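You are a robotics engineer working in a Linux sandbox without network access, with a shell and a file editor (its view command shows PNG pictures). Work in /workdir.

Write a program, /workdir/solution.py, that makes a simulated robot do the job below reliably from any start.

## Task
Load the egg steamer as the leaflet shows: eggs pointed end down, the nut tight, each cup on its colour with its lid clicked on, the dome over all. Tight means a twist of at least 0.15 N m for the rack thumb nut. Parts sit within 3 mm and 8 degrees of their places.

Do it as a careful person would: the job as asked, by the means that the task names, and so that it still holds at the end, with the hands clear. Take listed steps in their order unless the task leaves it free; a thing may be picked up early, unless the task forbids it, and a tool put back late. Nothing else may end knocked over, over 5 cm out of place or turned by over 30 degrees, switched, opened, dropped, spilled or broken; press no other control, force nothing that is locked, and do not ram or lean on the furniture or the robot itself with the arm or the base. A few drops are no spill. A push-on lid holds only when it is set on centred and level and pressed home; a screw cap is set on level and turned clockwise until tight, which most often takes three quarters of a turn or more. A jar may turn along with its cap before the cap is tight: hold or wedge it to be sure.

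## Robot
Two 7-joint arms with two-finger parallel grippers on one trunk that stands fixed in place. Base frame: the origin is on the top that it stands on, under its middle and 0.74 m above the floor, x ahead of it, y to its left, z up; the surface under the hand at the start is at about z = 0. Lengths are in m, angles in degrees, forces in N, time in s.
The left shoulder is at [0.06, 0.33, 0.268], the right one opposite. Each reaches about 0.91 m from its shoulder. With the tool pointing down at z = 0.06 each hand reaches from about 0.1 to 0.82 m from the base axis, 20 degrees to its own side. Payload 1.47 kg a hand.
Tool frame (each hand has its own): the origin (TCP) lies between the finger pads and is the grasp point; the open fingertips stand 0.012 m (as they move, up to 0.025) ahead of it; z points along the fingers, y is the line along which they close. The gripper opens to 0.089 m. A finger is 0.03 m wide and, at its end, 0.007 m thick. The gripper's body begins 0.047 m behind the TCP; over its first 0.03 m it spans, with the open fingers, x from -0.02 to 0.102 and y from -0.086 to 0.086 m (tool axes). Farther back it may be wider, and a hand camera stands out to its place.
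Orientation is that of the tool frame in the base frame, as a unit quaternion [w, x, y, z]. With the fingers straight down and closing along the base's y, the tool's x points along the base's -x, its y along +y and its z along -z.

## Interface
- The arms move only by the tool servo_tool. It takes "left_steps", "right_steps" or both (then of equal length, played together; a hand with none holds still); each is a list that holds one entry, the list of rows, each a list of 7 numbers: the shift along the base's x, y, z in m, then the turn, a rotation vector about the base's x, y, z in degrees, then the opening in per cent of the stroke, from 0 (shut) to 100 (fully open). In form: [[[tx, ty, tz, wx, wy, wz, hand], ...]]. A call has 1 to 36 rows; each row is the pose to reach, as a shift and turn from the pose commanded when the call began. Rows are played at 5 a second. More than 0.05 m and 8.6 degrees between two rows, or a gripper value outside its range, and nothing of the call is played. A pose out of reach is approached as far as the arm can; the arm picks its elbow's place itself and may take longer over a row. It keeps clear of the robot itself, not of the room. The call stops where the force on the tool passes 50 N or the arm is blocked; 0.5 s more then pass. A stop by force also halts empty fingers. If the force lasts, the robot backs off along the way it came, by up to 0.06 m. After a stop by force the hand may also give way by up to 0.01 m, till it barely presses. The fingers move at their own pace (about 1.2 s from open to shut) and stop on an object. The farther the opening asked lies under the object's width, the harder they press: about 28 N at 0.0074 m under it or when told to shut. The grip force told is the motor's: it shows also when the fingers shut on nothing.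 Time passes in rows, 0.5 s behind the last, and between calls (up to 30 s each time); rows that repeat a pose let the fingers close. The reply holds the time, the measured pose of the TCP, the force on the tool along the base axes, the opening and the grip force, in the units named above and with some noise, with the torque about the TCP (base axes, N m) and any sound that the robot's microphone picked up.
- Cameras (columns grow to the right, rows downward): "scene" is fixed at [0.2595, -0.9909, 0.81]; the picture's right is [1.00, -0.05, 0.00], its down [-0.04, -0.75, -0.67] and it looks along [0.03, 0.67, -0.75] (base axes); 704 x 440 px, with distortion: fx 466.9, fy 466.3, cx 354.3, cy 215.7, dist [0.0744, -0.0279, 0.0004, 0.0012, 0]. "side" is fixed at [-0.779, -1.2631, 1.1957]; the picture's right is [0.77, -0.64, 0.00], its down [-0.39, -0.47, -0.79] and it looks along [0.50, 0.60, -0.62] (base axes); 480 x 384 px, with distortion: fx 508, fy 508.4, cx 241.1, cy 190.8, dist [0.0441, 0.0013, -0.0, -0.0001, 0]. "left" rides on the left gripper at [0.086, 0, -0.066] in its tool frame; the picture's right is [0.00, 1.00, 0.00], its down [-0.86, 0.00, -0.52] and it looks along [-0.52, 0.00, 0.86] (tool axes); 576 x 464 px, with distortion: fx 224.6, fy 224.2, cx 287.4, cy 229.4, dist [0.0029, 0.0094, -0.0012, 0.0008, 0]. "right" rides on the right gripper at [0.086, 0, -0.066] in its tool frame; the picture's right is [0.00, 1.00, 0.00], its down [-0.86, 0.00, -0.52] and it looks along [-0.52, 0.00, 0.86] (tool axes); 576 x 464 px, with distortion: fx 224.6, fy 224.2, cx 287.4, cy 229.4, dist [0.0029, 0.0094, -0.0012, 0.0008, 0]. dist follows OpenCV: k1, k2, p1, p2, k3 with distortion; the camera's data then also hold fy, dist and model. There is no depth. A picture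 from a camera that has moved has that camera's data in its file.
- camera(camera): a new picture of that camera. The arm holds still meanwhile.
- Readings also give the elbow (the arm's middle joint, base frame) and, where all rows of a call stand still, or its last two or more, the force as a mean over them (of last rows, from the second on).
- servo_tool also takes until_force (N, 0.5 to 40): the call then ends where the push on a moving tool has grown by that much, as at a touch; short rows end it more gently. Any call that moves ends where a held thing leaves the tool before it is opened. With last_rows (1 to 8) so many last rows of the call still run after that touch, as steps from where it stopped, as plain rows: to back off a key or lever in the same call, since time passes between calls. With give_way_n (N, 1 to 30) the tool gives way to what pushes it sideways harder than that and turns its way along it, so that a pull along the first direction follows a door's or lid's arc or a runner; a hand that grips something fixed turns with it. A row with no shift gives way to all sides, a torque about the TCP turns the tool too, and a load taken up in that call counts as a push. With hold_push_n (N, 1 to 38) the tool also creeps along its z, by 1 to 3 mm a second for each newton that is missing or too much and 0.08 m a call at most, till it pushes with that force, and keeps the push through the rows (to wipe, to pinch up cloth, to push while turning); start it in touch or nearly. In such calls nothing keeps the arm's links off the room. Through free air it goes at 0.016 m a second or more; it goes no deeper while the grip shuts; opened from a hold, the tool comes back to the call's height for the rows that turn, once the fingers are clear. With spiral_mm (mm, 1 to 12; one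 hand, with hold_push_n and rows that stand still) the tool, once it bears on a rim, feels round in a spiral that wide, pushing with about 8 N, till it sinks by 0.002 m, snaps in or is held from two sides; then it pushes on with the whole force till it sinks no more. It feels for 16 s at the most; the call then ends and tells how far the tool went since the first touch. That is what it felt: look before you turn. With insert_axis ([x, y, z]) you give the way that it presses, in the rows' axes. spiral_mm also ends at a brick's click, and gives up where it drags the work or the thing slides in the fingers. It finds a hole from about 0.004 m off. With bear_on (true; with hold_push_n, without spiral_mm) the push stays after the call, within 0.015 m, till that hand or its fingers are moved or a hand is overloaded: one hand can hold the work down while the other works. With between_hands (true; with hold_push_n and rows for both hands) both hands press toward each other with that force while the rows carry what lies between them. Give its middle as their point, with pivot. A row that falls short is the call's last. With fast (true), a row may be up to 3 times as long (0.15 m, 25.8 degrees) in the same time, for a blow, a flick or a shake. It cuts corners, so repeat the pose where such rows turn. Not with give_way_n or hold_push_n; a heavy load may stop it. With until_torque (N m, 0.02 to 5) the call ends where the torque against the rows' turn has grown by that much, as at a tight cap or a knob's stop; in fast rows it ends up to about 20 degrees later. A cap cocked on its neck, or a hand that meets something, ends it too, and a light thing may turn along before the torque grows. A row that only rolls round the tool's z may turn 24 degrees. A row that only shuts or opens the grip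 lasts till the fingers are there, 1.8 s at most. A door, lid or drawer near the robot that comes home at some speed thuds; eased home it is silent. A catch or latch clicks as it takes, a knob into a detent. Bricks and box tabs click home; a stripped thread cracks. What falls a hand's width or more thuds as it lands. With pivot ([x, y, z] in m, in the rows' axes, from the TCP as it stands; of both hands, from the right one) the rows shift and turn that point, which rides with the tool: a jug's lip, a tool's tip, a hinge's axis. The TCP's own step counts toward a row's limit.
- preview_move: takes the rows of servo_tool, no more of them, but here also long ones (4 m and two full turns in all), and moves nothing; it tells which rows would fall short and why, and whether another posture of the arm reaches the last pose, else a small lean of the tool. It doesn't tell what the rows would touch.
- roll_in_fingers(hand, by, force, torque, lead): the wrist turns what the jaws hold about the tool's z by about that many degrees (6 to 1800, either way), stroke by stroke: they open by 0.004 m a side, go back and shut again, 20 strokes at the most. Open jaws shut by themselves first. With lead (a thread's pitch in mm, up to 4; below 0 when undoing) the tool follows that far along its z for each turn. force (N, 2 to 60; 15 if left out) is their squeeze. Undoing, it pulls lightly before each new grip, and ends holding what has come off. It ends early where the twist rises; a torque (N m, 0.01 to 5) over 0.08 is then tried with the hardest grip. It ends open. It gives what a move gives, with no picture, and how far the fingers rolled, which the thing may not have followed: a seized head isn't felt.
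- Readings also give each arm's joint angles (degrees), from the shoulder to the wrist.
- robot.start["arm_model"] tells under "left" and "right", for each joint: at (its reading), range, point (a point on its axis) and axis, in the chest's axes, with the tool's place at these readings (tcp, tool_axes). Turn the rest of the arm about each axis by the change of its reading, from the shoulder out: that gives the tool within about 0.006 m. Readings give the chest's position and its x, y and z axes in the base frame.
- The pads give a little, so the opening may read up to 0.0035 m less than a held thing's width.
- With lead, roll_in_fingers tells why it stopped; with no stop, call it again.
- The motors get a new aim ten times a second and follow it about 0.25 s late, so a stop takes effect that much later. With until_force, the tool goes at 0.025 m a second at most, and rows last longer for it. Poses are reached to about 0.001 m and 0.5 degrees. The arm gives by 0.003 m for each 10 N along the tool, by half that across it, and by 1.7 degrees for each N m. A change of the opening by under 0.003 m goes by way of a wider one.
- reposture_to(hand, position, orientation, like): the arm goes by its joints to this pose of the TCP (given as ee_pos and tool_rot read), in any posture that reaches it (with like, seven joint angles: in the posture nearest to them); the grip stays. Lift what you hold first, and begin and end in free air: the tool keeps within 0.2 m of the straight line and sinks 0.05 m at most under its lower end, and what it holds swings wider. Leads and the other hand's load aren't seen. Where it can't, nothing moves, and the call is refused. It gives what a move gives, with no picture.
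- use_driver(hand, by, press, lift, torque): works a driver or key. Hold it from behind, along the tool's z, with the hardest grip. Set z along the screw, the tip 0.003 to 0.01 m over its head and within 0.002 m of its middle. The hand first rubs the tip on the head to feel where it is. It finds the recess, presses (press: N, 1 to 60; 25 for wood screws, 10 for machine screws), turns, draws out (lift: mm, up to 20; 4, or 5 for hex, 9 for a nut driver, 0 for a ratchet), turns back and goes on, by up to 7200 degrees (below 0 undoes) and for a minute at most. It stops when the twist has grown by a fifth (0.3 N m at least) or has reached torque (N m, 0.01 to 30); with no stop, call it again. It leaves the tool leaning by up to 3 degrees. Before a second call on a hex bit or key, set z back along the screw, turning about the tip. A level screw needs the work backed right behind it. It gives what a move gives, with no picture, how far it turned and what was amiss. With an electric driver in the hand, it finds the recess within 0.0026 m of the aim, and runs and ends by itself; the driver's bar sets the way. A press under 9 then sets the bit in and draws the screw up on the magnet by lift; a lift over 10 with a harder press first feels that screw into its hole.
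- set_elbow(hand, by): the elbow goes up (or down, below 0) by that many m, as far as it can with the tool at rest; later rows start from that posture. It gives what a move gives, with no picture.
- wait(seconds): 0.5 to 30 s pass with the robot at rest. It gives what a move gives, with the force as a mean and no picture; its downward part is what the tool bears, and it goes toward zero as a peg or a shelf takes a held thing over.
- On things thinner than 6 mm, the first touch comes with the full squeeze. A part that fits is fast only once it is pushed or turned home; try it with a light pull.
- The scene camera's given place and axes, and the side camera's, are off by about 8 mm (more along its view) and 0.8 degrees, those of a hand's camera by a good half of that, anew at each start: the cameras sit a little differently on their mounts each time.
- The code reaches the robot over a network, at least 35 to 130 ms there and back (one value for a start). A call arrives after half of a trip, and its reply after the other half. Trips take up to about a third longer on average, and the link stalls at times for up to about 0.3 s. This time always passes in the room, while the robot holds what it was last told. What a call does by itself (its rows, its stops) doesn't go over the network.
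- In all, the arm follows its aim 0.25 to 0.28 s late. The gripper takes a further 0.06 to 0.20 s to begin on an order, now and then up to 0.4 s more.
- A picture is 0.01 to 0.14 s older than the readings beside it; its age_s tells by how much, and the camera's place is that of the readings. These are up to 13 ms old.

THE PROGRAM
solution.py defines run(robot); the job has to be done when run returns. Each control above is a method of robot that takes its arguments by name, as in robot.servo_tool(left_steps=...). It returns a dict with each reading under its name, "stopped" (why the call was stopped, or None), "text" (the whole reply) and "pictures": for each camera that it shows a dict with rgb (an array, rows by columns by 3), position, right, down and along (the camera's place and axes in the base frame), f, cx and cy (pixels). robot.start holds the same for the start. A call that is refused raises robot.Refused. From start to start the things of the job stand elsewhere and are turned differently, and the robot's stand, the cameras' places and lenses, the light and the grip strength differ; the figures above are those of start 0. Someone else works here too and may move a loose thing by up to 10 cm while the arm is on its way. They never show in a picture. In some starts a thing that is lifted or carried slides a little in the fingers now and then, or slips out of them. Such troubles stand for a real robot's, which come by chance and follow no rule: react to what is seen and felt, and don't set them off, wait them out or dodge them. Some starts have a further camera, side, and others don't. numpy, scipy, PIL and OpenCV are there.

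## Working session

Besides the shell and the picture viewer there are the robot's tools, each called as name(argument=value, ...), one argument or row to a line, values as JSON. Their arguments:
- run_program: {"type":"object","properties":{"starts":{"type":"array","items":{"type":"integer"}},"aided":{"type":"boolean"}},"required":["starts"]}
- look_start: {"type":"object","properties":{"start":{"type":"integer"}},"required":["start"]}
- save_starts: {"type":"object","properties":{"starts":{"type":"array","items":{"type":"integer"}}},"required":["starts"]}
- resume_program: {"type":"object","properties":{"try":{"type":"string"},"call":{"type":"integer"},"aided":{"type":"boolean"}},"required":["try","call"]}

Start 0 reads:
clock: 0.0
left_ee_pos: [0.3901, -0.033, 0.3169]
left_tool_rot: [0.0, 0.0, 1.0, 0.0]
left_ft_force: [0.3, 0.0, 1.2]
left_moment: [0.05, -0.01, -0.01]
left_opening: 0.0887
left_gripper_force: 0.0
left_joint angles: [39.7, 2.2, 8.2, 99.7, -0.3, 78.1, -132.0]
left_elbow: [0.1047, 0.2853, 0.5608]
right_ee_pos: [0.3793, -0.3931, 0.3126]
right_tool_rot: [0.0, 0.0, 1.0, 0.0]
right_ft_force: [0.0, -0.6, 0.7]
right_moment: [0.01, -0.01, -0.01]
right_opening: 0.0889
right_gripper_force: 0.1
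right_joint angles: [-46.9, -34.6, 26.7, 130.4, 15.0, 81.5, 153.4]
right_elbow: [-0.0119, -0.22, 0.5347]
chest position: [0.0, -0.0, 0.2682]
chest axes: [[1.0, 0.0, 0.0], [0.0, 1.0, 0.0], [0.0, 0.0, 1.0]]
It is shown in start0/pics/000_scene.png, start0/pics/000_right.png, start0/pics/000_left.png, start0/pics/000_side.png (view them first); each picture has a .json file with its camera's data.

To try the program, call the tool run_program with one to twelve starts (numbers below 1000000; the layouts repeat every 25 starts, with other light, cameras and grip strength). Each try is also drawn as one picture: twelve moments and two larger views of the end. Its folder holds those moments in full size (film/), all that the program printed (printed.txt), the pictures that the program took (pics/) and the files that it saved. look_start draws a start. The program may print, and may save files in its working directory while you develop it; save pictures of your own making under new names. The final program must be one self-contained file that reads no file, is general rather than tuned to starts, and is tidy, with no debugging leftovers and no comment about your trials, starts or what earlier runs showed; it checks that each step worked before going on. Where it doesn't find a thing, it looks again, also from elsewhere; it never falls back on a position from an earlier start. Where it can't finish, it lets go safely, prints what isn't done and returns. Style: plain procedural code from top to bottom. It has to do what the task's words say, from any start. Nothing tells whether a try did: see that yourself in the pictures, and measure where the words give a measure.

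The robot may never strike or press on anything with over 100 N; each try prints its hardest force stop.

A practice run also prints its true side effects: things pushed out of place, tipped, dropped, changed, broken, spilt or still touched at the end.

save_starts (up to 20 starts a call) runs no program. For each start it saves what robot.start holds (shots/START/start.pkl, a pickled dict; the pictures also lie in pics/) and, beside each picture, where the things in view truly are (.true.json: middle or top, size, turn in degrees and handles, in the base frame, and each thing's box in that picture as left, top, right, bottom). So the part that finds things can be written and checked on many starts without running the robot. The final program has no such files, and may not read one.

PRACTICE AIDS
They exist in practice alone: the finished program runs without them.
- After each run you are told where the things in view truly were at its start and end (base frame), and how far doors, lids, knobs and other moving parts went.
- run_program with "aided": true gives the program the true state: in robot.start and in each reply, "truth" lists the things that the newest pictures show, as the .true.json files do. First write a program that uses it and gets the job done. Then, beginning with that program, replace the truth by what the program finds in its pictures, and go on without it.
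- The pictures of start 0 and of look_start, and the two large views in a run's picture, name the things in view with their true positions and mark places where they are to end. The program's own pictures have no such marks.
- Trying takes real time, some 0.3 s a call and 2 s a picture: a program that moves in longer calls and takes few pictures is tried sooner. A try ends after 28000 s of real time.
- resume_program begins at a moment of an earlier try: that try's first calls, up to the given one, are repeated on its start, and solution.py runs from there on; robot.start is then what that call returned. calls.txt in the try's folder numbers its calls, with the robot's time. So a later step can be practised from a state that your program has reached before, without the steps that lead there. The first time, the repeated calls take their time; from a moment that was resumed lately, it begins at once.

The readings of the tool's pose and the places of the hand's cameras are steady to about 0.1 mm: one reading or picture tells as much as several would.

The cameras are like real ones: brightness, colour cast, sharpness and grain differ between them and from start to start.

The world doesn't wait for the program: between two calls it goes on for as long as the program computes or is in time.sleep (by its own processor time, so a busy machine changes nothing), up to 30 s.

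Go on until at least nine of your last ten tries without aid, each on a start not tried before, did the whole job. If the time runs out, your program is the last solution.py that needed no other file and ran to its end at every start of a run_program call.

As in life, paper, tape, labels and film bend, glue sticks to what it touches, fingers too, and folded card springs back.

```bash
cd /workdir; ls -laR . | head -50; cat start0/pics/*.json; nproc; free -g; python3 -V; pip list 2>/dev/null
```

```text
.:
total 16
drwxr-xr-x  4 agent agent 4096 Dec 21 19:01 .
drwxr-xr-x 22 root  root  4096 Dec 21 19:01 ..
drwxr-xr-x  2 agent agent 4096 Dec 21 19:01 pics
drwxr-xr-x  3 agent agent 4096 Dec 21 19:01 start0

./pics:
total 8
drwxr-xr-x 2 agent agent 4096 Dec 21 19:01 .
drwxr-xr-x 4 agent agent 4096 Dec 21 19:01 ..

./start0:
total 12
drwxr-xr-x 3 agent agent 4096 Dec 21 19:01 .
drwxr-xr-x 4 agent agent 4096 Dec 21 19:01 ..
drwxr-xr-x 2 agent agent 4096 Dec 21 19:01 pics

./start0/pics:
total 1336
drwxr-xr-x 2 agent agent   4096 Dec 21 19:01 .
drwxr-xr-x 3 agent agent   4096 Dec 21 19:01 ..
-rw-r--r-- 1 agent agent    276 Jan  1  1970 000_left.json
-rw-r--r-- 1 agent agent 358005 Jan  1  1970 000_left.png
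-rw-r--r-- 1 agent agent    274 Jan  1  1970 000_right.json
-rw-r--r-- 1 agent agent 315490 Jan  1  1970 000_right.png
-rw-r--r-- 1 agent agent    274 Jan  1  1970 000_scene.json
-rw-r--r-- 1 agent agent 388182 Jan  1  1970 000_scene.png
-rw-r--r-- 1 agent agent    274 Jan  1  1970 000_side.json
-rw-r--r-- 1 agent agent 272400 Jan  1  1970 000_side.png
{"position": [0.3032, -0.0334, 0.3838], "right": [0.0006, 1.0, -0.0003], "down": [0.8557, -0.0004, 0.5174], "along": [0.5174, -0.0005, -0.8557], "f": 224.6, "cx": 287.4, "cy": 229.4, "fy": 224.2, "dist": [0.0029, 0.0094, -0.0012, 0.0008, 0], "model": "radial", "age_s": 0.103}{"position": [0.2929, -0.3932, 0.3783], "right": [0.0007, 1.0, -0.0003], "down": [0.8559, -0.0005, 0.5173], "along": [0.5173, -0.0006, -0.8559], "f": 224.6, "cx": 287.4, "cy": 229.4, "fy": 224.2, "dist": [0.0029, 0.0094, -0.0012, 0.0008, 0], "model": "radial", "age_s": 0.1}{"position": [0.2595, -0.9909, 0.81], "right": [0.9988, -0.0486, 0.0], "down": [-0.0363, -0.7451, -0.6659], "along": [0.0324, 0.6651, -0.746], "f": 466.9, "cx": 354.3, "cy": 215.7, "fy": 466.3, "dist": [0.0744, -0.0279, 0.0004, 0.0012, 0], "model": "radial", "age_s": 0.112}{"position": [-0.779, -1.2631, 1.1957], "right": [0.7689, -0.6393, 0.0], "down": [-0.3949, -0.475, -0.7864], "along": [0.5028, 0.6047, -0.6177], "f": 508.0, "cx": 241.1, "cy": 190.8, "fy": 508.4, "dist": [0.0441, 0.0013, -0.0, -0.0001, 0], "model": "radial", "age_s": 0.101}2
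               total        used        free      shared  buff/cache   available
Mem:               3           0           3           0           0           3
Swap:              0           0           0
Python 3.13.15
```

View /workdir/start0/pics/000_scene.png

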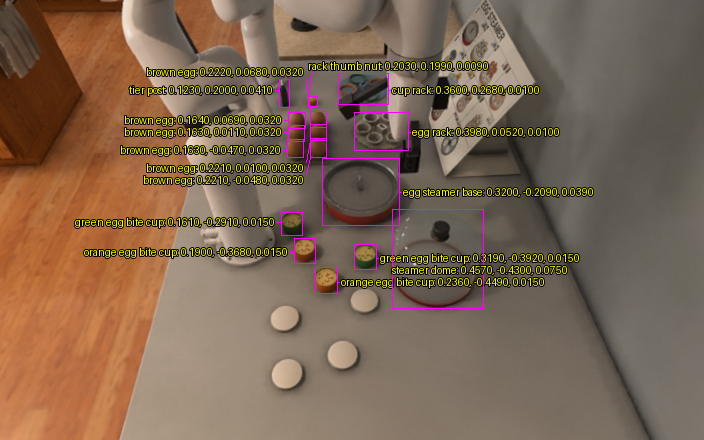

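View /workdir/start0/pics/000_right.png

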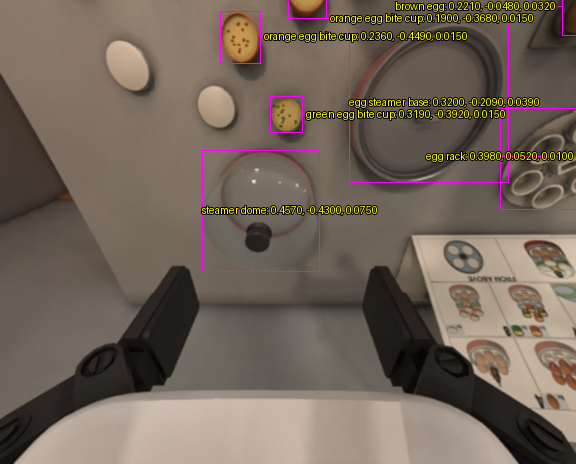

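View /workdir/start0/pics/000_left.png

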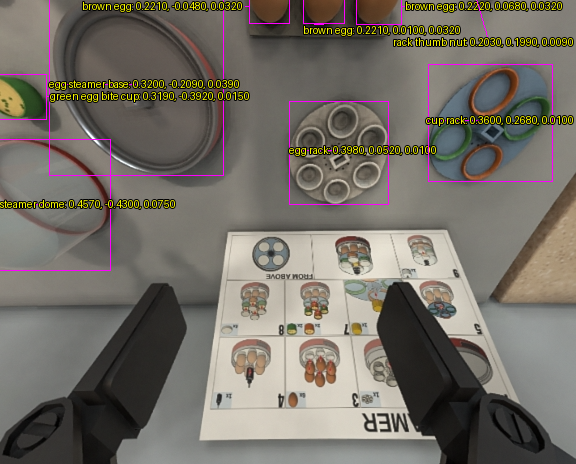

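View /workdir/start0/pics/000_side.png

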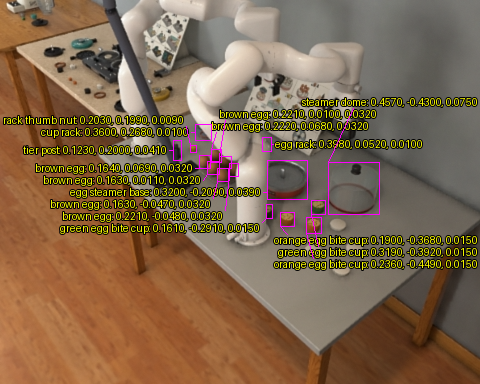

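save_starts(
  starts=[0,1,2,3,4,5,6,7,8,9,10,11,12,13,14,15,16,17,18,19],
)

```text
shots/0: start.pkl, pics/000_scene.true.json, pics/000_right.true.json, pics/000_left.true.json, pics/000_side.true.json
shots/1: start.pkl, pics/000_scene.true.json, pics/000_right.true.json, pics/000_left.true.json, pics/000_side.true.json
shots/2: start.pkl, pics/000_scene.true.json, pics/000_right.true.json, pics/000_left.true.json, pics/000_side.true.json
shots/3: start.pkl, pics/000_scene.true.json, pics/000_right.true.json, pics/000_left.true.json, pics/000_side.true.json
shots/4: start.pkl, pics/000_scene.true.json, pics/000_right.true.json, pics/000_left.true.json, pics/000_side.true.json
shots/5: start.pkl, pics/000_scene.true.json, pics/000_right.true.json, pics/000_left.true.json, pics/000_side.true.json
shots/6: start.pkl, pics/000_scene.true.json, pics/000_right.true.json, pics/000_left.true.json, pics/000_side.true.json
shots/7: start.pkl, pics/000_scene.true.json, pics/000_right.true.json, pics/000_left.true.json, pics/000_side.true.json
shots/8: start.pkl, pics/000_scene.true.json, pics/000_right.true.json, pics/000_left.true.json, pics/000_side.true.json
shots/9: start.pkl, pics/000_scene.true.json, pics/000_right.true.json, pics/000_left.true.json, pics/000_side.true.json
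shots/10: start.pkl, pics/000_scene.true.json, pics/000_right.true.json, pics/000_left.true.json, pics/000_side.true.json
shots/11: start.pkl, pics/000_scene.true.json, pics/000_right.true.json, pics/000_left.true.json, pics/000_side.true.json
shots/12: start.pkl, pics/000_scene.true.json, pics/000_right.true.json, pics/000_left.true.json, pics/000_side.true.json
shots/13: start.pkl, pics/000_scene.true.json, pics/000_right.true.json, pics/000_left.true.json, pics/000_side.true.json
shots/14: start.pkl, pics/000_scene.true.json, pics/000_right.true.json, pics/000_left.true.json, pics/000_side.true.json
shots/15: start.pkl, pics/000_scene.true.json, pics/000_right.true.json, pics/000_left.true.json, pics/000_side.true.json
shots/16: start.pkl, pics/000_scene.true.json, pics/000_right.true.json, pics/000_left.true.json, pics/000_side.true.json
shots/17: start.pkl, pics/000_scene.true.json, pics/000_right.true.json, pics/000_left.true.json, pics/000_side.true.json
shots/18: start.pkl, pics/000_scene.true.json, pics/000_right.true.json, pics/000_left.true.json, pics/000_side.true.json
shots/19: start.pkl, pics/000_scene.true.json, pics/000_right.true.json, pics/000_left.true.json, pics/000_side.true.json
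```

```bash
cd /workdir; python3 -c "
import numpy, scipy, PIL, cv2; print(numpy.__version__, scipy.__version__, PIL.__version__, cv2.__version__)"; python3 -c "import matplotlib; print(matplotlib.__version__)"; python3 -c "import sklearn"; python3 -c "import torch"; python3 -c "import numba"; which gcc g++ cc
```

```text
2.3.5 1.16.1 12.3.0 4.12.0Traceback (most recent call last):
  File "<string>", line 1, in <module>
    import matplotlib; print(matplotlib.__version__)
    ^^^^^^^^^^^^^^^^^
ModuleNotFoundError: No module named 'matplotlib'
Traceback (most recent call last):
  File "<string>", line 1, in <module>
    import sklearn
ModuleNotFoundError: No module named 'sklearn'
Traceback (most recent call last):
  File "<string>", line 1, in <module>
    import torch
ModuleNotFoundError: No module named 'torch'
Traceback (most recent call last):
  File "<string>", line 1, in <module>
    import numba
ModuleNotFoundError: No module named 'numba'
which: no gcc in (/usr/local/sbin:/usr/local/bin:/usr/sbin:/usr/bin:/sbin:/bin)
which: no g++ in (/usr/local/sbin:/usr/local/bin:/usr/sbin:/usr/bin:/sbin:/bin)
which: no cc in (/usr/local/sbin:/usr/local/bin:/usr/sbin:/usr/bin:/sbin:/bin)
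```

save_starts(
  starts=[20,21,22,23,24],
)

```text
shots/20: start.pkl, pics/000_scene.true.json, pics/000_right.true.json, pics/000_left.true.json, pics/000_side.true.json
shots/21: start.pkl, pics/000_scene.true.json, pics/000_right.true.json, pics/000_left.true.json, pics/000_side.true.json
shots/22: start.pkl, pics/000_scene.true.json, pics/000_right.true.json, pics/000_left.true.json, pics/000_side.true.json
shots/23: start.pkl, pics/000_scene.true.json, pics/000_right.true.json, pics/000_left.true.json, pics/000_side.true.json
shots/24: start.pkl, pics/000_scene.true.json, pics/000_right.true.json, pics/000_left.true.json, pics/000_side.true.json
```

```bash
cd /workdir; ls -R shots/0; cat shots/0/pics/000_scene.true.json; echo; cat shots/0/pics/000_left.true.json; python3 -c "
import pickle
d=pickle.load(open('shots/0/start.pkl','rb'))
for k,v in d.items():
    if k!='pictures': print(k, repr(v))
for k,v in d['pictures'].items(): print(k, {a:(b if a!='rgb' else b.shape) for a,b in v.items()})
"
```

```text
shots/0:
pics
start.pkl

shots/0/pics:
000_left.json
000_left.png
000_left.true.json
000_right.json
000_right.png
000_right.true.json
000_scene.json
000_scene.png
000_scene.true.json
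000_side.json
000_side.png
000_side.true.json
{"time_s": 0.0, "things": [{"name": "egg steamer base", "centre": [0.32, -0.209, 0.039], "size": [0.18, 0.18, 0.078], "yaw": -80.0, "tilt": 0, "foot_top_z": [0.0, 0.078], "box": [322, 158, 399, 225]}, {"name": "egg rack", "centre": [0.398, 0.052, 0.01], "size": [0.156, 0.156, 0.02], "yaw": -58.0, "tilt": 0, "foot_top_z": [0.0, 0.02], "box": [354, 112, 408, 150]}, {"name": "brown egg", "centre": [0.164, 0.069, 0.032], "size": [0.043, 0.043, 0.057], "yaw": -91.0, "tilt": 0, "foot_top_z": [0.004, 0.061], "box": [288, 112, 305, 128]}, {"name": "brown egg", "centre": [0.163, 0.011, 0.032], "size": [0.043, 0.043, 0.057], "yaw": -91.0, "tilt": 0, "foot_top_z": [0.004, 0.061], "box": [288, 125, 304, 141]}, {"name": "brown egg", "centre": [0.163, -0.047, 0.032], "size": [0.043, 0.043, 0.057], "yaw": -91.0, "tilt": 0, "foot_top_z": [0.004, 0.061], "box": [287, 139, 303, 157]}, {"name": "brown egg", "centre": [0.222, 0.068, 0.032], "size": [0.043, 0.043, 0.057], "yaw": -91.0, "tilt": 0, "foot_top_z": [0.004, 0.061], "box": [310, 111, 326, 127]}, {"name": "brown egg", "centre": [0.221, 0.01, 0.032], "size": [0.043, 0.043, 0.057], "yaw": -91.0, "tilt": 0, "foot_top_z": [0.004, 0.061], "box": [310, 124, 326, 140]}, {"name": "brown egg", "centre": [0.221, -0.048, 0.032], "size": [0.043, 0.043, 0.057], "yaw": -91.0, "tilt": 0, "foot_top_z": [0.004, 0.061], "box": [310, 138, 326, 157]}, {"name": "tier post", "centre": [0.123, 0.2, 0.041], "size": [0.026, 0.019, 0.082], "yaw": -76.0, "tilt": 0, "foot_top_z": [0.0, 0.082], "box": [279, 79, 289, 107]}, {"name": "cup rack", "centre": [0.36, 0.268, 0.01], "size": [0.154, 0.154, 0.02], "yaw": -119.0, "tilt": 0, "foot_top_z": [0.0, 0.02], "box": [338, 73, 388, 104]}, {"name": "green egg bite cup", "centre":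 [0.161, -0.291, 0.015], "size": [0.046, 0.046, 0.03], "yaw": -113.0, "tilt": 0, "foot_top_z": [0.0, 0.03], "box": [281, 212, 302, 235]}, {"name": "orange egg bite cup", "centre": [0.19, -0.368, 0.015], "size": [0.046, 0.046, 0.03], "yaw": -117.0, "tilt": 0, "foot_top_z": [0.0, 0.03], "box": [294, 238, 315, 263]}, {"name": "green egg bite cup", "centre": [0.319, -0.392, 0.015], "size": [0.046, 0.046, 0.03], "yaw": -81.0, "tilt": 0, "foot_top_z": [0.0, 0.03], "box": [354, 244, 376, 269]}, {"name": "orange egg bite cup", "centre": [0.236, -0.449, 0.015], "size": [0.046, 0.046, 0.03], "yaw": -91.0, "tilt": 0, "foot_top_z": [0.0, 0.03], "box": [315, 267, 337, 293]}, {"name": "steamer dome", "centre": [0.457, -0.43, 0.075], "size": [0.168, 0.168, 0.149], "yaw": -88.0, "tilt": 0, "foot_top_z": [0.0, 0.149], "box": [392, 209, 483, 308]}, {"name": "rack thumb nut", "centre": [0.203, 0.199, 0.009], "size": [0.026, 0.026, 0.018], "yaw": -102.0, "tilt": 0, "foot_top_z": [0.0, 0.018], "box": [308, 96, 317, 106]}]}
{"time_s": 0.0, "things": [{"name": "egg steamer base", "centre": [0.32, -0.209, 0.039], "size": [0.18, 0.18, 0.078], "yaw": -80.0, "tilt": 0, "foot_top_z": [0.0, 0.078], "box": [49, -7, 223, 175]}, {"name": "egg rack", "centre": [0.398, 0.052, 0.01], "size": [0.156, 0.156, 0.02], "yaw": -58.0, "tilt": 0, "foot_top_z": [0.0, 0.02], "box": [289, 101, 388, 204]}, {"name": "brown egg", "centre": [0.164, 0.069, 0.032], "size": [0.043, 0.043, 0.057], "yaw": -91.0, "tilt": 0, "foot_top_z": [0.004, 0.061]}, {"name": "brown egg", "centre": [0.163, 0.011, 0.032], "size": [0.043, 0.043, 0.057], "yaw": -91.0, "tilt": 0, "foot_top_z": [0.004, 0.061]}, {"name": "brown egg", "centre": [0.163, -0.047, 0.032], "size": [0.043, 0.043, 0.057], "yaw": -91.0, "tilt": 0, "foot_top_z": [0.004, 0.061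]}, {"name": "brown egg", "centre": [0.222, 0.068, 0.032], "size": [0.043, 0.043, 0.057], "yaw": -91.0, "tilt": 0, "foot_top_z": [0.004, 0.061], "box": [356, -9, 401, 24]}, {"name": "brown egg", "centre": [0.221, 0.01, 0.032], "size": [0.043, 0.043, 0.057], "yaw": -91.0, "tilt": 0, "foot_top_z": [0.004, 0.061], "box": [303, -8, 344, 23]}, {"name": "brown egg", "centre": [0.221, -0.048, 0.032], "size": [0.043, 0.043, 0.057], "yaw": -91.0, "tilt": 0, "foot_top_z": [0.004, 0.061], "box": [249, -7, 289, 23]}, {"name": "tier post", "centre": [0.123, 0.2, 0.041], "size": [0.026, 0.019, 0.082], "yaw": -76.0, "tilt": 0, "foot_top_z": [0.0, 0.082]}, {"name": "cup rack", "centre": [0.36, 0.268, 0.01], "size": [0.154, 0.154, 0.02], "yaw": -119.0, "tilt": 0, "foot_top_z": [0.0, 0.02], "box": [428, 64, 552, 181]}, {"name": "green egg bite cup", "centre": [0.161, -0.291, 0.015], "size": [0.046, 0.046, 0.03], "yaw": -113.0, "tilt": 0, "foot_top_z": [0.0, 0.03]}, {"name": "orange egg bite cup", "centre": [0.19, -0.368, 0.015], "size": [0.046, 0.046, 0.03], "yaw": -117.0, "tilt": 0, "foot_top_z": [0.0, 0.03]}, {"name": "green egg bite cup", "centre": [0.319, -0.392, 0.015], "size": [0.046, 0.046, 0.03], "yaw": -81.0, "tilt": 0, "foot_top_z": [0.0, 0.03], "box": [-17, 74, 46, 119]}, {"name": "orange egg bite cup", "centre": [0.236, -0.449, 0.015], "size": [0.046, 0.046, 0.03], "yaw": -91.0, "tilt": 0, "foot_top_z": [0.0, 0.03]}, {"name": "steamer dome", "centre": [0.457, -0.43, 0.075], "size": [0.168, 0.168, 0.149], "yaw": -88.0, "tilt": 0, "foot_top_z": [0.0, 0.149], "box": [-14, 139, 110, 270]}, {"name": "rack thumb nut", "centre": [0.203, 0.199, 0.009], "size": [0.026, 0.026, 0.018], "yaw": -102.0, "tilt": 0, "foot_top_z": [0.0, 0.018], "box": [475, -14, 499, -5]}]}stopped None
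text 'clock: 0.0\nleft_ee_pos: [0.3901, -0.033, 0.3169]\nleft_tool_rot: [0.0, 0.0, 1.0, 0.0]\nleft_ft_force: [0.3, 0.0, 1.2]\nleft_moment: [0.05, -0.01, -0.01]\nleft_opening: 0.0887\nleft_gripper_force: 0.0\nleft_joint angles: [39.7, 2.2, 8.2, 99.7, -0.3, 78.1, -132.0]\nleft_elbow: [0.1047, 0.2853, 0.5608]\nright_ee_pos: [0.3793, -0.3931, 0.3126]\nright_tool_rot: [0.0, 0.0, 1.0, 0.0]\nright_ft_force: [0.0, -0.6, 0.7]\nright_moment: [0.01, -0.01, -0.01]\nright_opening: 0.0889\nright_gripper_force: 0.1\nright_joint angles: [-46.9, -34.6, 26.7, 130.4, 15.0, 81.5, 153.4]\nright_elbow: [-0.0119, -0.22, 0.5347]\nchest position: [0.0, -0.0, 0.2682]\nchest axes: [[1.0, 0.0, 0.0], [0.0, 1.0, 0.0], [0.0, 0.0, 1.0]]'
clock 0.0
left_ee_pos [0.3901, -0.033, 0.3169]
left_tool_rot [0.0, 0.0, 1.0, 0.0]
left_ft_force [0.3, 0.0, 1.2]
left_moment [0.05, -0.01, -0.01]
left_opening 0.0887
left_gripper_force 0.0
left_joint angles [39.7, 2.2, 8.2, 99.7, -0.3, 78.1, -132.0]
left_elbow [0.1047, 0.2853, 0.5608]
right_ee_pos [0.3793, -0.3931, 0.3126]
right_tool_rot [0.0, 0.0, 1.0, 0.0]
right_ft_force [0.0, -0.6, 0.7]
right_moment [0.01, -0.01, -0.01]
right_opening 0.0889
right_gripper_force 0.1
right_joint angles [-46.9, -34.6, 26.7, 130.4, 15.0, 81.5, 153.4]
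right_elbow [-0.0119, -0.22, 0.5347]
chest position [0.0, -0.0, 0.2682]
chest axes [[1.0, 0.0, 0.0], [0.0, 1.0, 0.0], [0.0, 0.0, 1.0]]
arm_model {'left': {'at': [39.7, 2.2, 8.19, 99.75, -0.32, 78.08, -132.05], 'range': [[-175.0, 175.0], [-116.0, 118.0], [-175.0, 175.0], [-3.0, 181.0], [-175.0, 175.0], [-95.0, 178.0], [-175.0, 175.0]], 'point': [[0.06, 0.33, 0.0], [0.06, 0.33, 0.0], [0.0687, 0.3228, 0.2928], [0.1038, 0.2839, 0.2908], [0.3393, 0.0234, 0.2959], [0.3393, 0.0234, 0.2959], [0.3902, -0.033, 0.1989]], 'axis': [[0.0, 0.0, -1.0], [0.6388, 0.7694, 0.0], [-0.0296, 0.0245, -0.9993], [0.7418, 0.6706, -0.0055], [-0.6553, 0.7266, 0.2066], [0.7426, 0.6698, 0.0], [0.0, 0.0, 1.0]], 'slides': [False, False, False, False, False, False, False], 'tcp': [0.3902, -0.033, 0.0491], 'tool_axes': [[-1.0, 0.0, 0.0], [0.0, 1.0, 0.0], [0.0, 0.0, -1.0]]}, 'right': {'at': [-46.88, -34.61, 26.74, 130.39, 14.97, 81.55, 153.39], 'range': [[-175.0, 175.0], [-116.0, 118.0], [-175.0, 175.0], [-3.0, 181.0], [-175.0, 175.0], [-95.0, 178.0], [-175.0, 175.0]], 'point': [[0.06, -0.33, 0.0], [0.06, -0.33, 0.0], [-0.0537, -0.2085, 0.2412], [-0.0101, -0.2205, 0.2678], [0.3116, -0.3593, 0.2915], [0.3116, -0.3593, 0.2915], [0.3795, -0.3934, 0.1945]], 'axis': [[0.0, 0.0, 1.0], [0.73, 0.6835, 0.0], [-0.3882, 0.4146, 0.8231], [0.3987, 0.8807, -0.2556], [0.8844, -0.443, -0.147], [0.4479, 0.8941, 0.0], [-0.0001, 0.0, -1.0]], 'slides': [False, False, False, False, False, False, False], 'tcp': [0.3795, -0.3933, 0.0447], 'tool_axes': [[-1.0, 0.0, 0.0001], [0.0, 1.0, 0.0], [-0.0001, 0.0, -1.0]]}}
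scene {'position': array([ 0.2595, -0.9909,  0.81  ]), 'right': array([ 0.9988, -0.0486,  0.    ]), 'down': array([-0.0363, -0.7451, -0.6659]), 'along': array([ 0.0324,  0.6651, -0.746 ]), 'f': 466.9, 'cx': 354.3, 'cy': 215.7, 'fy': 466.3, 'dist': array([ 0.0744, -0.0279,  0.0004,  0.0012,  0.    ]), 'model': 'radial', 'age_s': 0.112, 'rgb': (440, 704, 3)}
right {'position': array([ 0.2929, -0.3932,  0.3783]), 'right': array([ 7.e-04,  1.e+00, -3.e-04]), 'down': array([ 8.559e-01, -5.000e-04,  5.173e-01]), 'along': array([ 5.173e-01, -6.000e-04, -8.559e-01]), 'f': 224.6, 'cx': 287.4, 'cy': 229.4, 'fy': 224.2, 'dist': array([ 0.0029,  0.0094, -0.0012,  0.0008,  0.    ]), 'model': 'radial', 'age_s': 0.1, 'rgb': (464, 576, 3)}
left {'position': array([ 0.3032, -0.0334,  0.3838]), 'right': array([ 6.e-04,  1.e+00, -3.e-04]), 'down': array([ 8.557e-01, -4.000e-04,  5.174e-01]), 'along': array([ 5.174e-01, -5.000e-04, -8.557e-01]), 'f': 224.6, 'cx': 287.4, 'cy': 229.4, 'fy': 224.2, 'dist': array([ 0.0029,  0.0094, -0.0012,  0.0008,  0.    ]), 'model': 'radial', 'age_s': 0.103, 'rgb': (464, 576, 3)}
side {'position': array([-0.779 , -1.2631,  1.1957]), 'right': array([ 0.7689, -0.6393,  0.    ]), 'down': array([-0.3949, -0.475 , -0.7864]), 'along': array([ 0.5028,  0.6047, -0.6177]), 'f': 508.0, 'cx': 241.1, 'cy': 190.8, 'fy': 508.4, 'dist': array([ 0.0441,  0.0013, -0.    , -0.0001,  0.    ]), 'model': 'radial', 'age_s': 0.101, 'rgb': (384, 480, 3)}
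```

```bash
cd /workdir; mkdir -p tmp; cat > tools_mont.py <<'E'
import sys, cv2, numpy as np
def mont(ims, cols, out, labels=None):
    h=max(i.shape[0] for i in ims); w=max(i.shape[1] for i in ims)
    rows=(len(ims)+cols-1)//cols
    M=np.zeros((rows*h,cols*w,3),np.uint8)
    for k,i in enumerate(ims):
        i=i.copy()
        if labels: cv2.putText(i,str(labels[k]),(5,20),0,0.7,(0,255,255),2)
        M[k//cols*h:k//cols*h+i.shape[0],k%cols*w:k%cols*w+i.shape[1]]=i
    cv2.imwrite(out,M)
E
python3 - <<'E'
import cv2, json
from tools_mont import mont
ims=[cv2.imread(f'shots/{s}/pics/000_scene.png') for s in range(25)]
mont(ims[:9],3,'tmp/m0.png',range(9))
mont(ims[9:18],3,'tmp/m1.png',range(9,18))
mont(ims[18:],3,'tmp/m2.png',range(18,25))
for s in range(25):
    T={}
    for c in ['scene','left','right','side']:
        try: t=json.load(open(f'shots/{s}/pics/000_{c}.true.json'))['things']
        except: continue
        break
    print(s, len(t))
    for x in t: print('   ',x['name'],x['centre'],x['size'],x['yaw'],x['tilt']) if s<4 else None
E
```

```text
0 16
    egg steamer base [0.32, -0.209, 0.039] [0.18, 0.18, 0.078] -80.0 0
    egg rack [0.398, 0.052, 0.01] [0.156, 0.156, 0.02] -58.0 0
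    brown egg [0.164, 0.069, 0.032] [0.043, 0.043, 0.057] -91.0 0
    brown egg [0.163, 0.011, 0.032] [0.043, 0.043, 0.057] -91.0 0
    brown egg [0.163, -0.047, 0.032] [0.043, 0.043, 0.057] -91.0 0
    brown egg [0.222, 0.068, 0.032] [0.043, 0.043, 0.057] -91.0 0
    brown egg [0.221, 0.01, 0.032] [0.043, 0.043, 0.057] -91.0 0
    brown egg [0.221, -0.048, 0.032] [0.043, 0.043, 0.057] -91.0 0
    tier post [0.123, 0.2, 0.041] [0.026, 0.019, 0.082] -76.0 0
    cup rack [0.36, 0.268, 0.01] [0.154, 0.154, 0.02] -119.0 0
    green egg bite cup [0.161, -0.291, 0.015] [0.046, 0.046, 0.03] -113.0 0
    orange egg bite cup [0.19, -0.368, 0.015] [0.046, 0.046, 0.03] -117.0 0
    green egg bite cup [0.319, -0.392, 0.015] [0.046, 0.046, 0.03] -81.0 0
    orange egg bite cup [0.236, -0.449, 0.015] [0.046, 0.046, 0.03] -91.0 0
    steamer dome [0.457, -0.43, 0.075] [0.168, 0.168, 0.149] -88.0 0
    rack thumb nut [0.203, 0.199, 0.009] [0.026, 0.026, 0.018] -102.0 0
1 16
    egg steamer base [0.266, -0.212, 0.039] [0.18, 0.18, 0.078] -65.0 0
    egg rack [0.387, 0.045, 0.01] [0.156, 0.156, 0.02] -79.0 0
    brown egg [0.169, 0.109, 0.032] [0.043, 0.043, 0.057] -97.0 0
    brown egg [0.162, 0.051, 0.032] [0.043, 0.043, 0.057] -97.0 0
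    brown egg [0.155, -0.006, 0.032] [0.043, 0.043, 0.057] -97.0 0
    brown egg [0.226, 0.102, 0.032] [0.043, 0.043, 0.057] -97.0 0
    brown egg [0.219, 0.044, 0.032] [0.043, 0.043, 0.057] -97.0 0
    brown egg [0.212, -0.013, 0.032] [0.043, 0.043, 0.057] -97.0 0
    tier post [0.238, 0.202, 0.041] [0.026, 0.019, 0.082] -100.0 0
    cup rack [0.399, 0.259, 0.01] [0.154, 0.154, 0.02] -134.0 0
    green egg bite cup [0.209, -0.377, 0.015] [0.046, 0.046, 0.03] -101.0 0
    orange egg bite cup [0.192, -0.468, 0.015] [0.046, 0.046, 0.03] -70.0 0
    green egg bite cup [0.339, -0.38, 0.015] [0.046, 0.046, 0.03] -93.0 0
    orange egg bite cup [0.318, -0.462, 0.015] [0.046, 0.046, 0.03] -81.0 0
    steamer dome [0.494, -0.361, 0.075] [0.168, 0.168, 0.149] -97.0 0
    rack thumb nut [0.14, 0.214, 0.009] [0.026, 0.026, 0.018] -121.0 0
2 16
    egg steamer base [0.251, -0.248, 0.039] [0.18, 0.18, 0.078] -68.0 0
    egg rack [0.333, -0.002, 0.01] [0.156, 0.156, 0.02] -79.0 0
    brown egg [0.111, 0.06, 0.032] [0.043, 0.043, 0.057] -88.0 0
    brown egg [0.112, 0.002, 0.032] [0.043, 0.043, 0.057] -88.0 0
    brown egg [0.114, -0.056, 0.032] [0.043, 0.043, 0.057] -88.0 0
    brown egg [0.169, 0.062, 0.032] [0.043, 0.043, 0.057] -88.0 0
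    brown egg [0.17, 0.004, 0.032] [0.043, 0.043, 0.057] -88.0 0
    brown egg [0.172, -0.054, 0.032] [0.043, 0.043, 0.057] -88.0 0
    tier post [0.152, 0.138, 0.041] [0.026, 0.019, 0.082] -68.0 0
    cup rack [0.343, 0.2, 0.01] [0.154, 0.154, 0.02] -91.0 0
    green egg bite cup [0.072, -0.421, 0.015] [0.046, 0.046, 0.03] -109.0 0
    orange egg bite cup [0.151, -0.518, 0.015] [0.046, 0.046, 0.03] -116.0 0
    green egg bite cup [0.206, -0.433, 0.015] [0.046, 0.046, 0.03] -103.0 0
    orange egg bite cup [0.238, -0.515, 0.015] [0.046, 0.046, 0.03] -89.0 0
    steamer dome [0.395, -0.513, 0.075] [0.168, 0.168, 0.149] -109.0 0
    rack thumb nut [0.043, 0.124, 0.009] [0.026, 0.026, 0.018] -110.0 0
3 16
    egg steamer base [0.228, -0.247, 0.039] [0.18, 0.18, 0.078] -90.0 0
    egg rack [0.345, -0.026, 0.01] [0.156, 0.156, 0.02] -84.0 0
    brown egg [0.133, 0.063, 0.032] [0.043, 0.043, 0.057] -94.0 0
    brown egg [0.129, 0.005, 0.032] [0.043, 0.043, 0.057] -94.0 0
    brown egg [0.125, -0.052, 0.032] [0.043, 0.043, 0.057] -94.0 0
    brown egg [0.191, 0.059, 0.032] [0.043, 0.043, 0.057] -94.0 0
    brown egg [0.187, 0.001, 0.032] [0.043, 0.043, 0.057] -94.0 0
    brown egg [0.183, -0.057, 0.032] [0.043, 0.043, 0.057] -94.0 0
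    tier post [0.066, 0.096, 0.041] [0.026, 0.019, 0.082] -76.0 0
    cup rack [0.342, 0.214, 0.01] [0.154, 0.154, 0.02] -81.0 0
    green egg bite cup [0.17, -0.424, 0.015] [0.046, 0.046, 0.03] -102.0 0
    orange egg bite cup [0.063, -0.427, 0.015] [0.046, 0.046, 0.03] -120.0 0
    green egg bite cup [0.25, -0.405, 0.015] [0.046, 0.046, 0.03] -100.0 0
    orange egg bite cup [0.162, -0.517, 0.015] [0.046, 0.046, 0.03] -113.0 0
    steamer dome [0.391, -0.478, 0.075] [0.168, 0.168, 0.149] -79.0 0
    rack thumb nut [0.044, 0.207, 0.009] [0.026, 0.026, 0.018] -90.0 0
4 16
5 16
6 16
7 16
8 16
9 16
10 16
11 16
12 16
13 16
14 16
15 16
16 16
17 16
18 16
19 16
20 16
21 16
22 16
23 16
24 16
```

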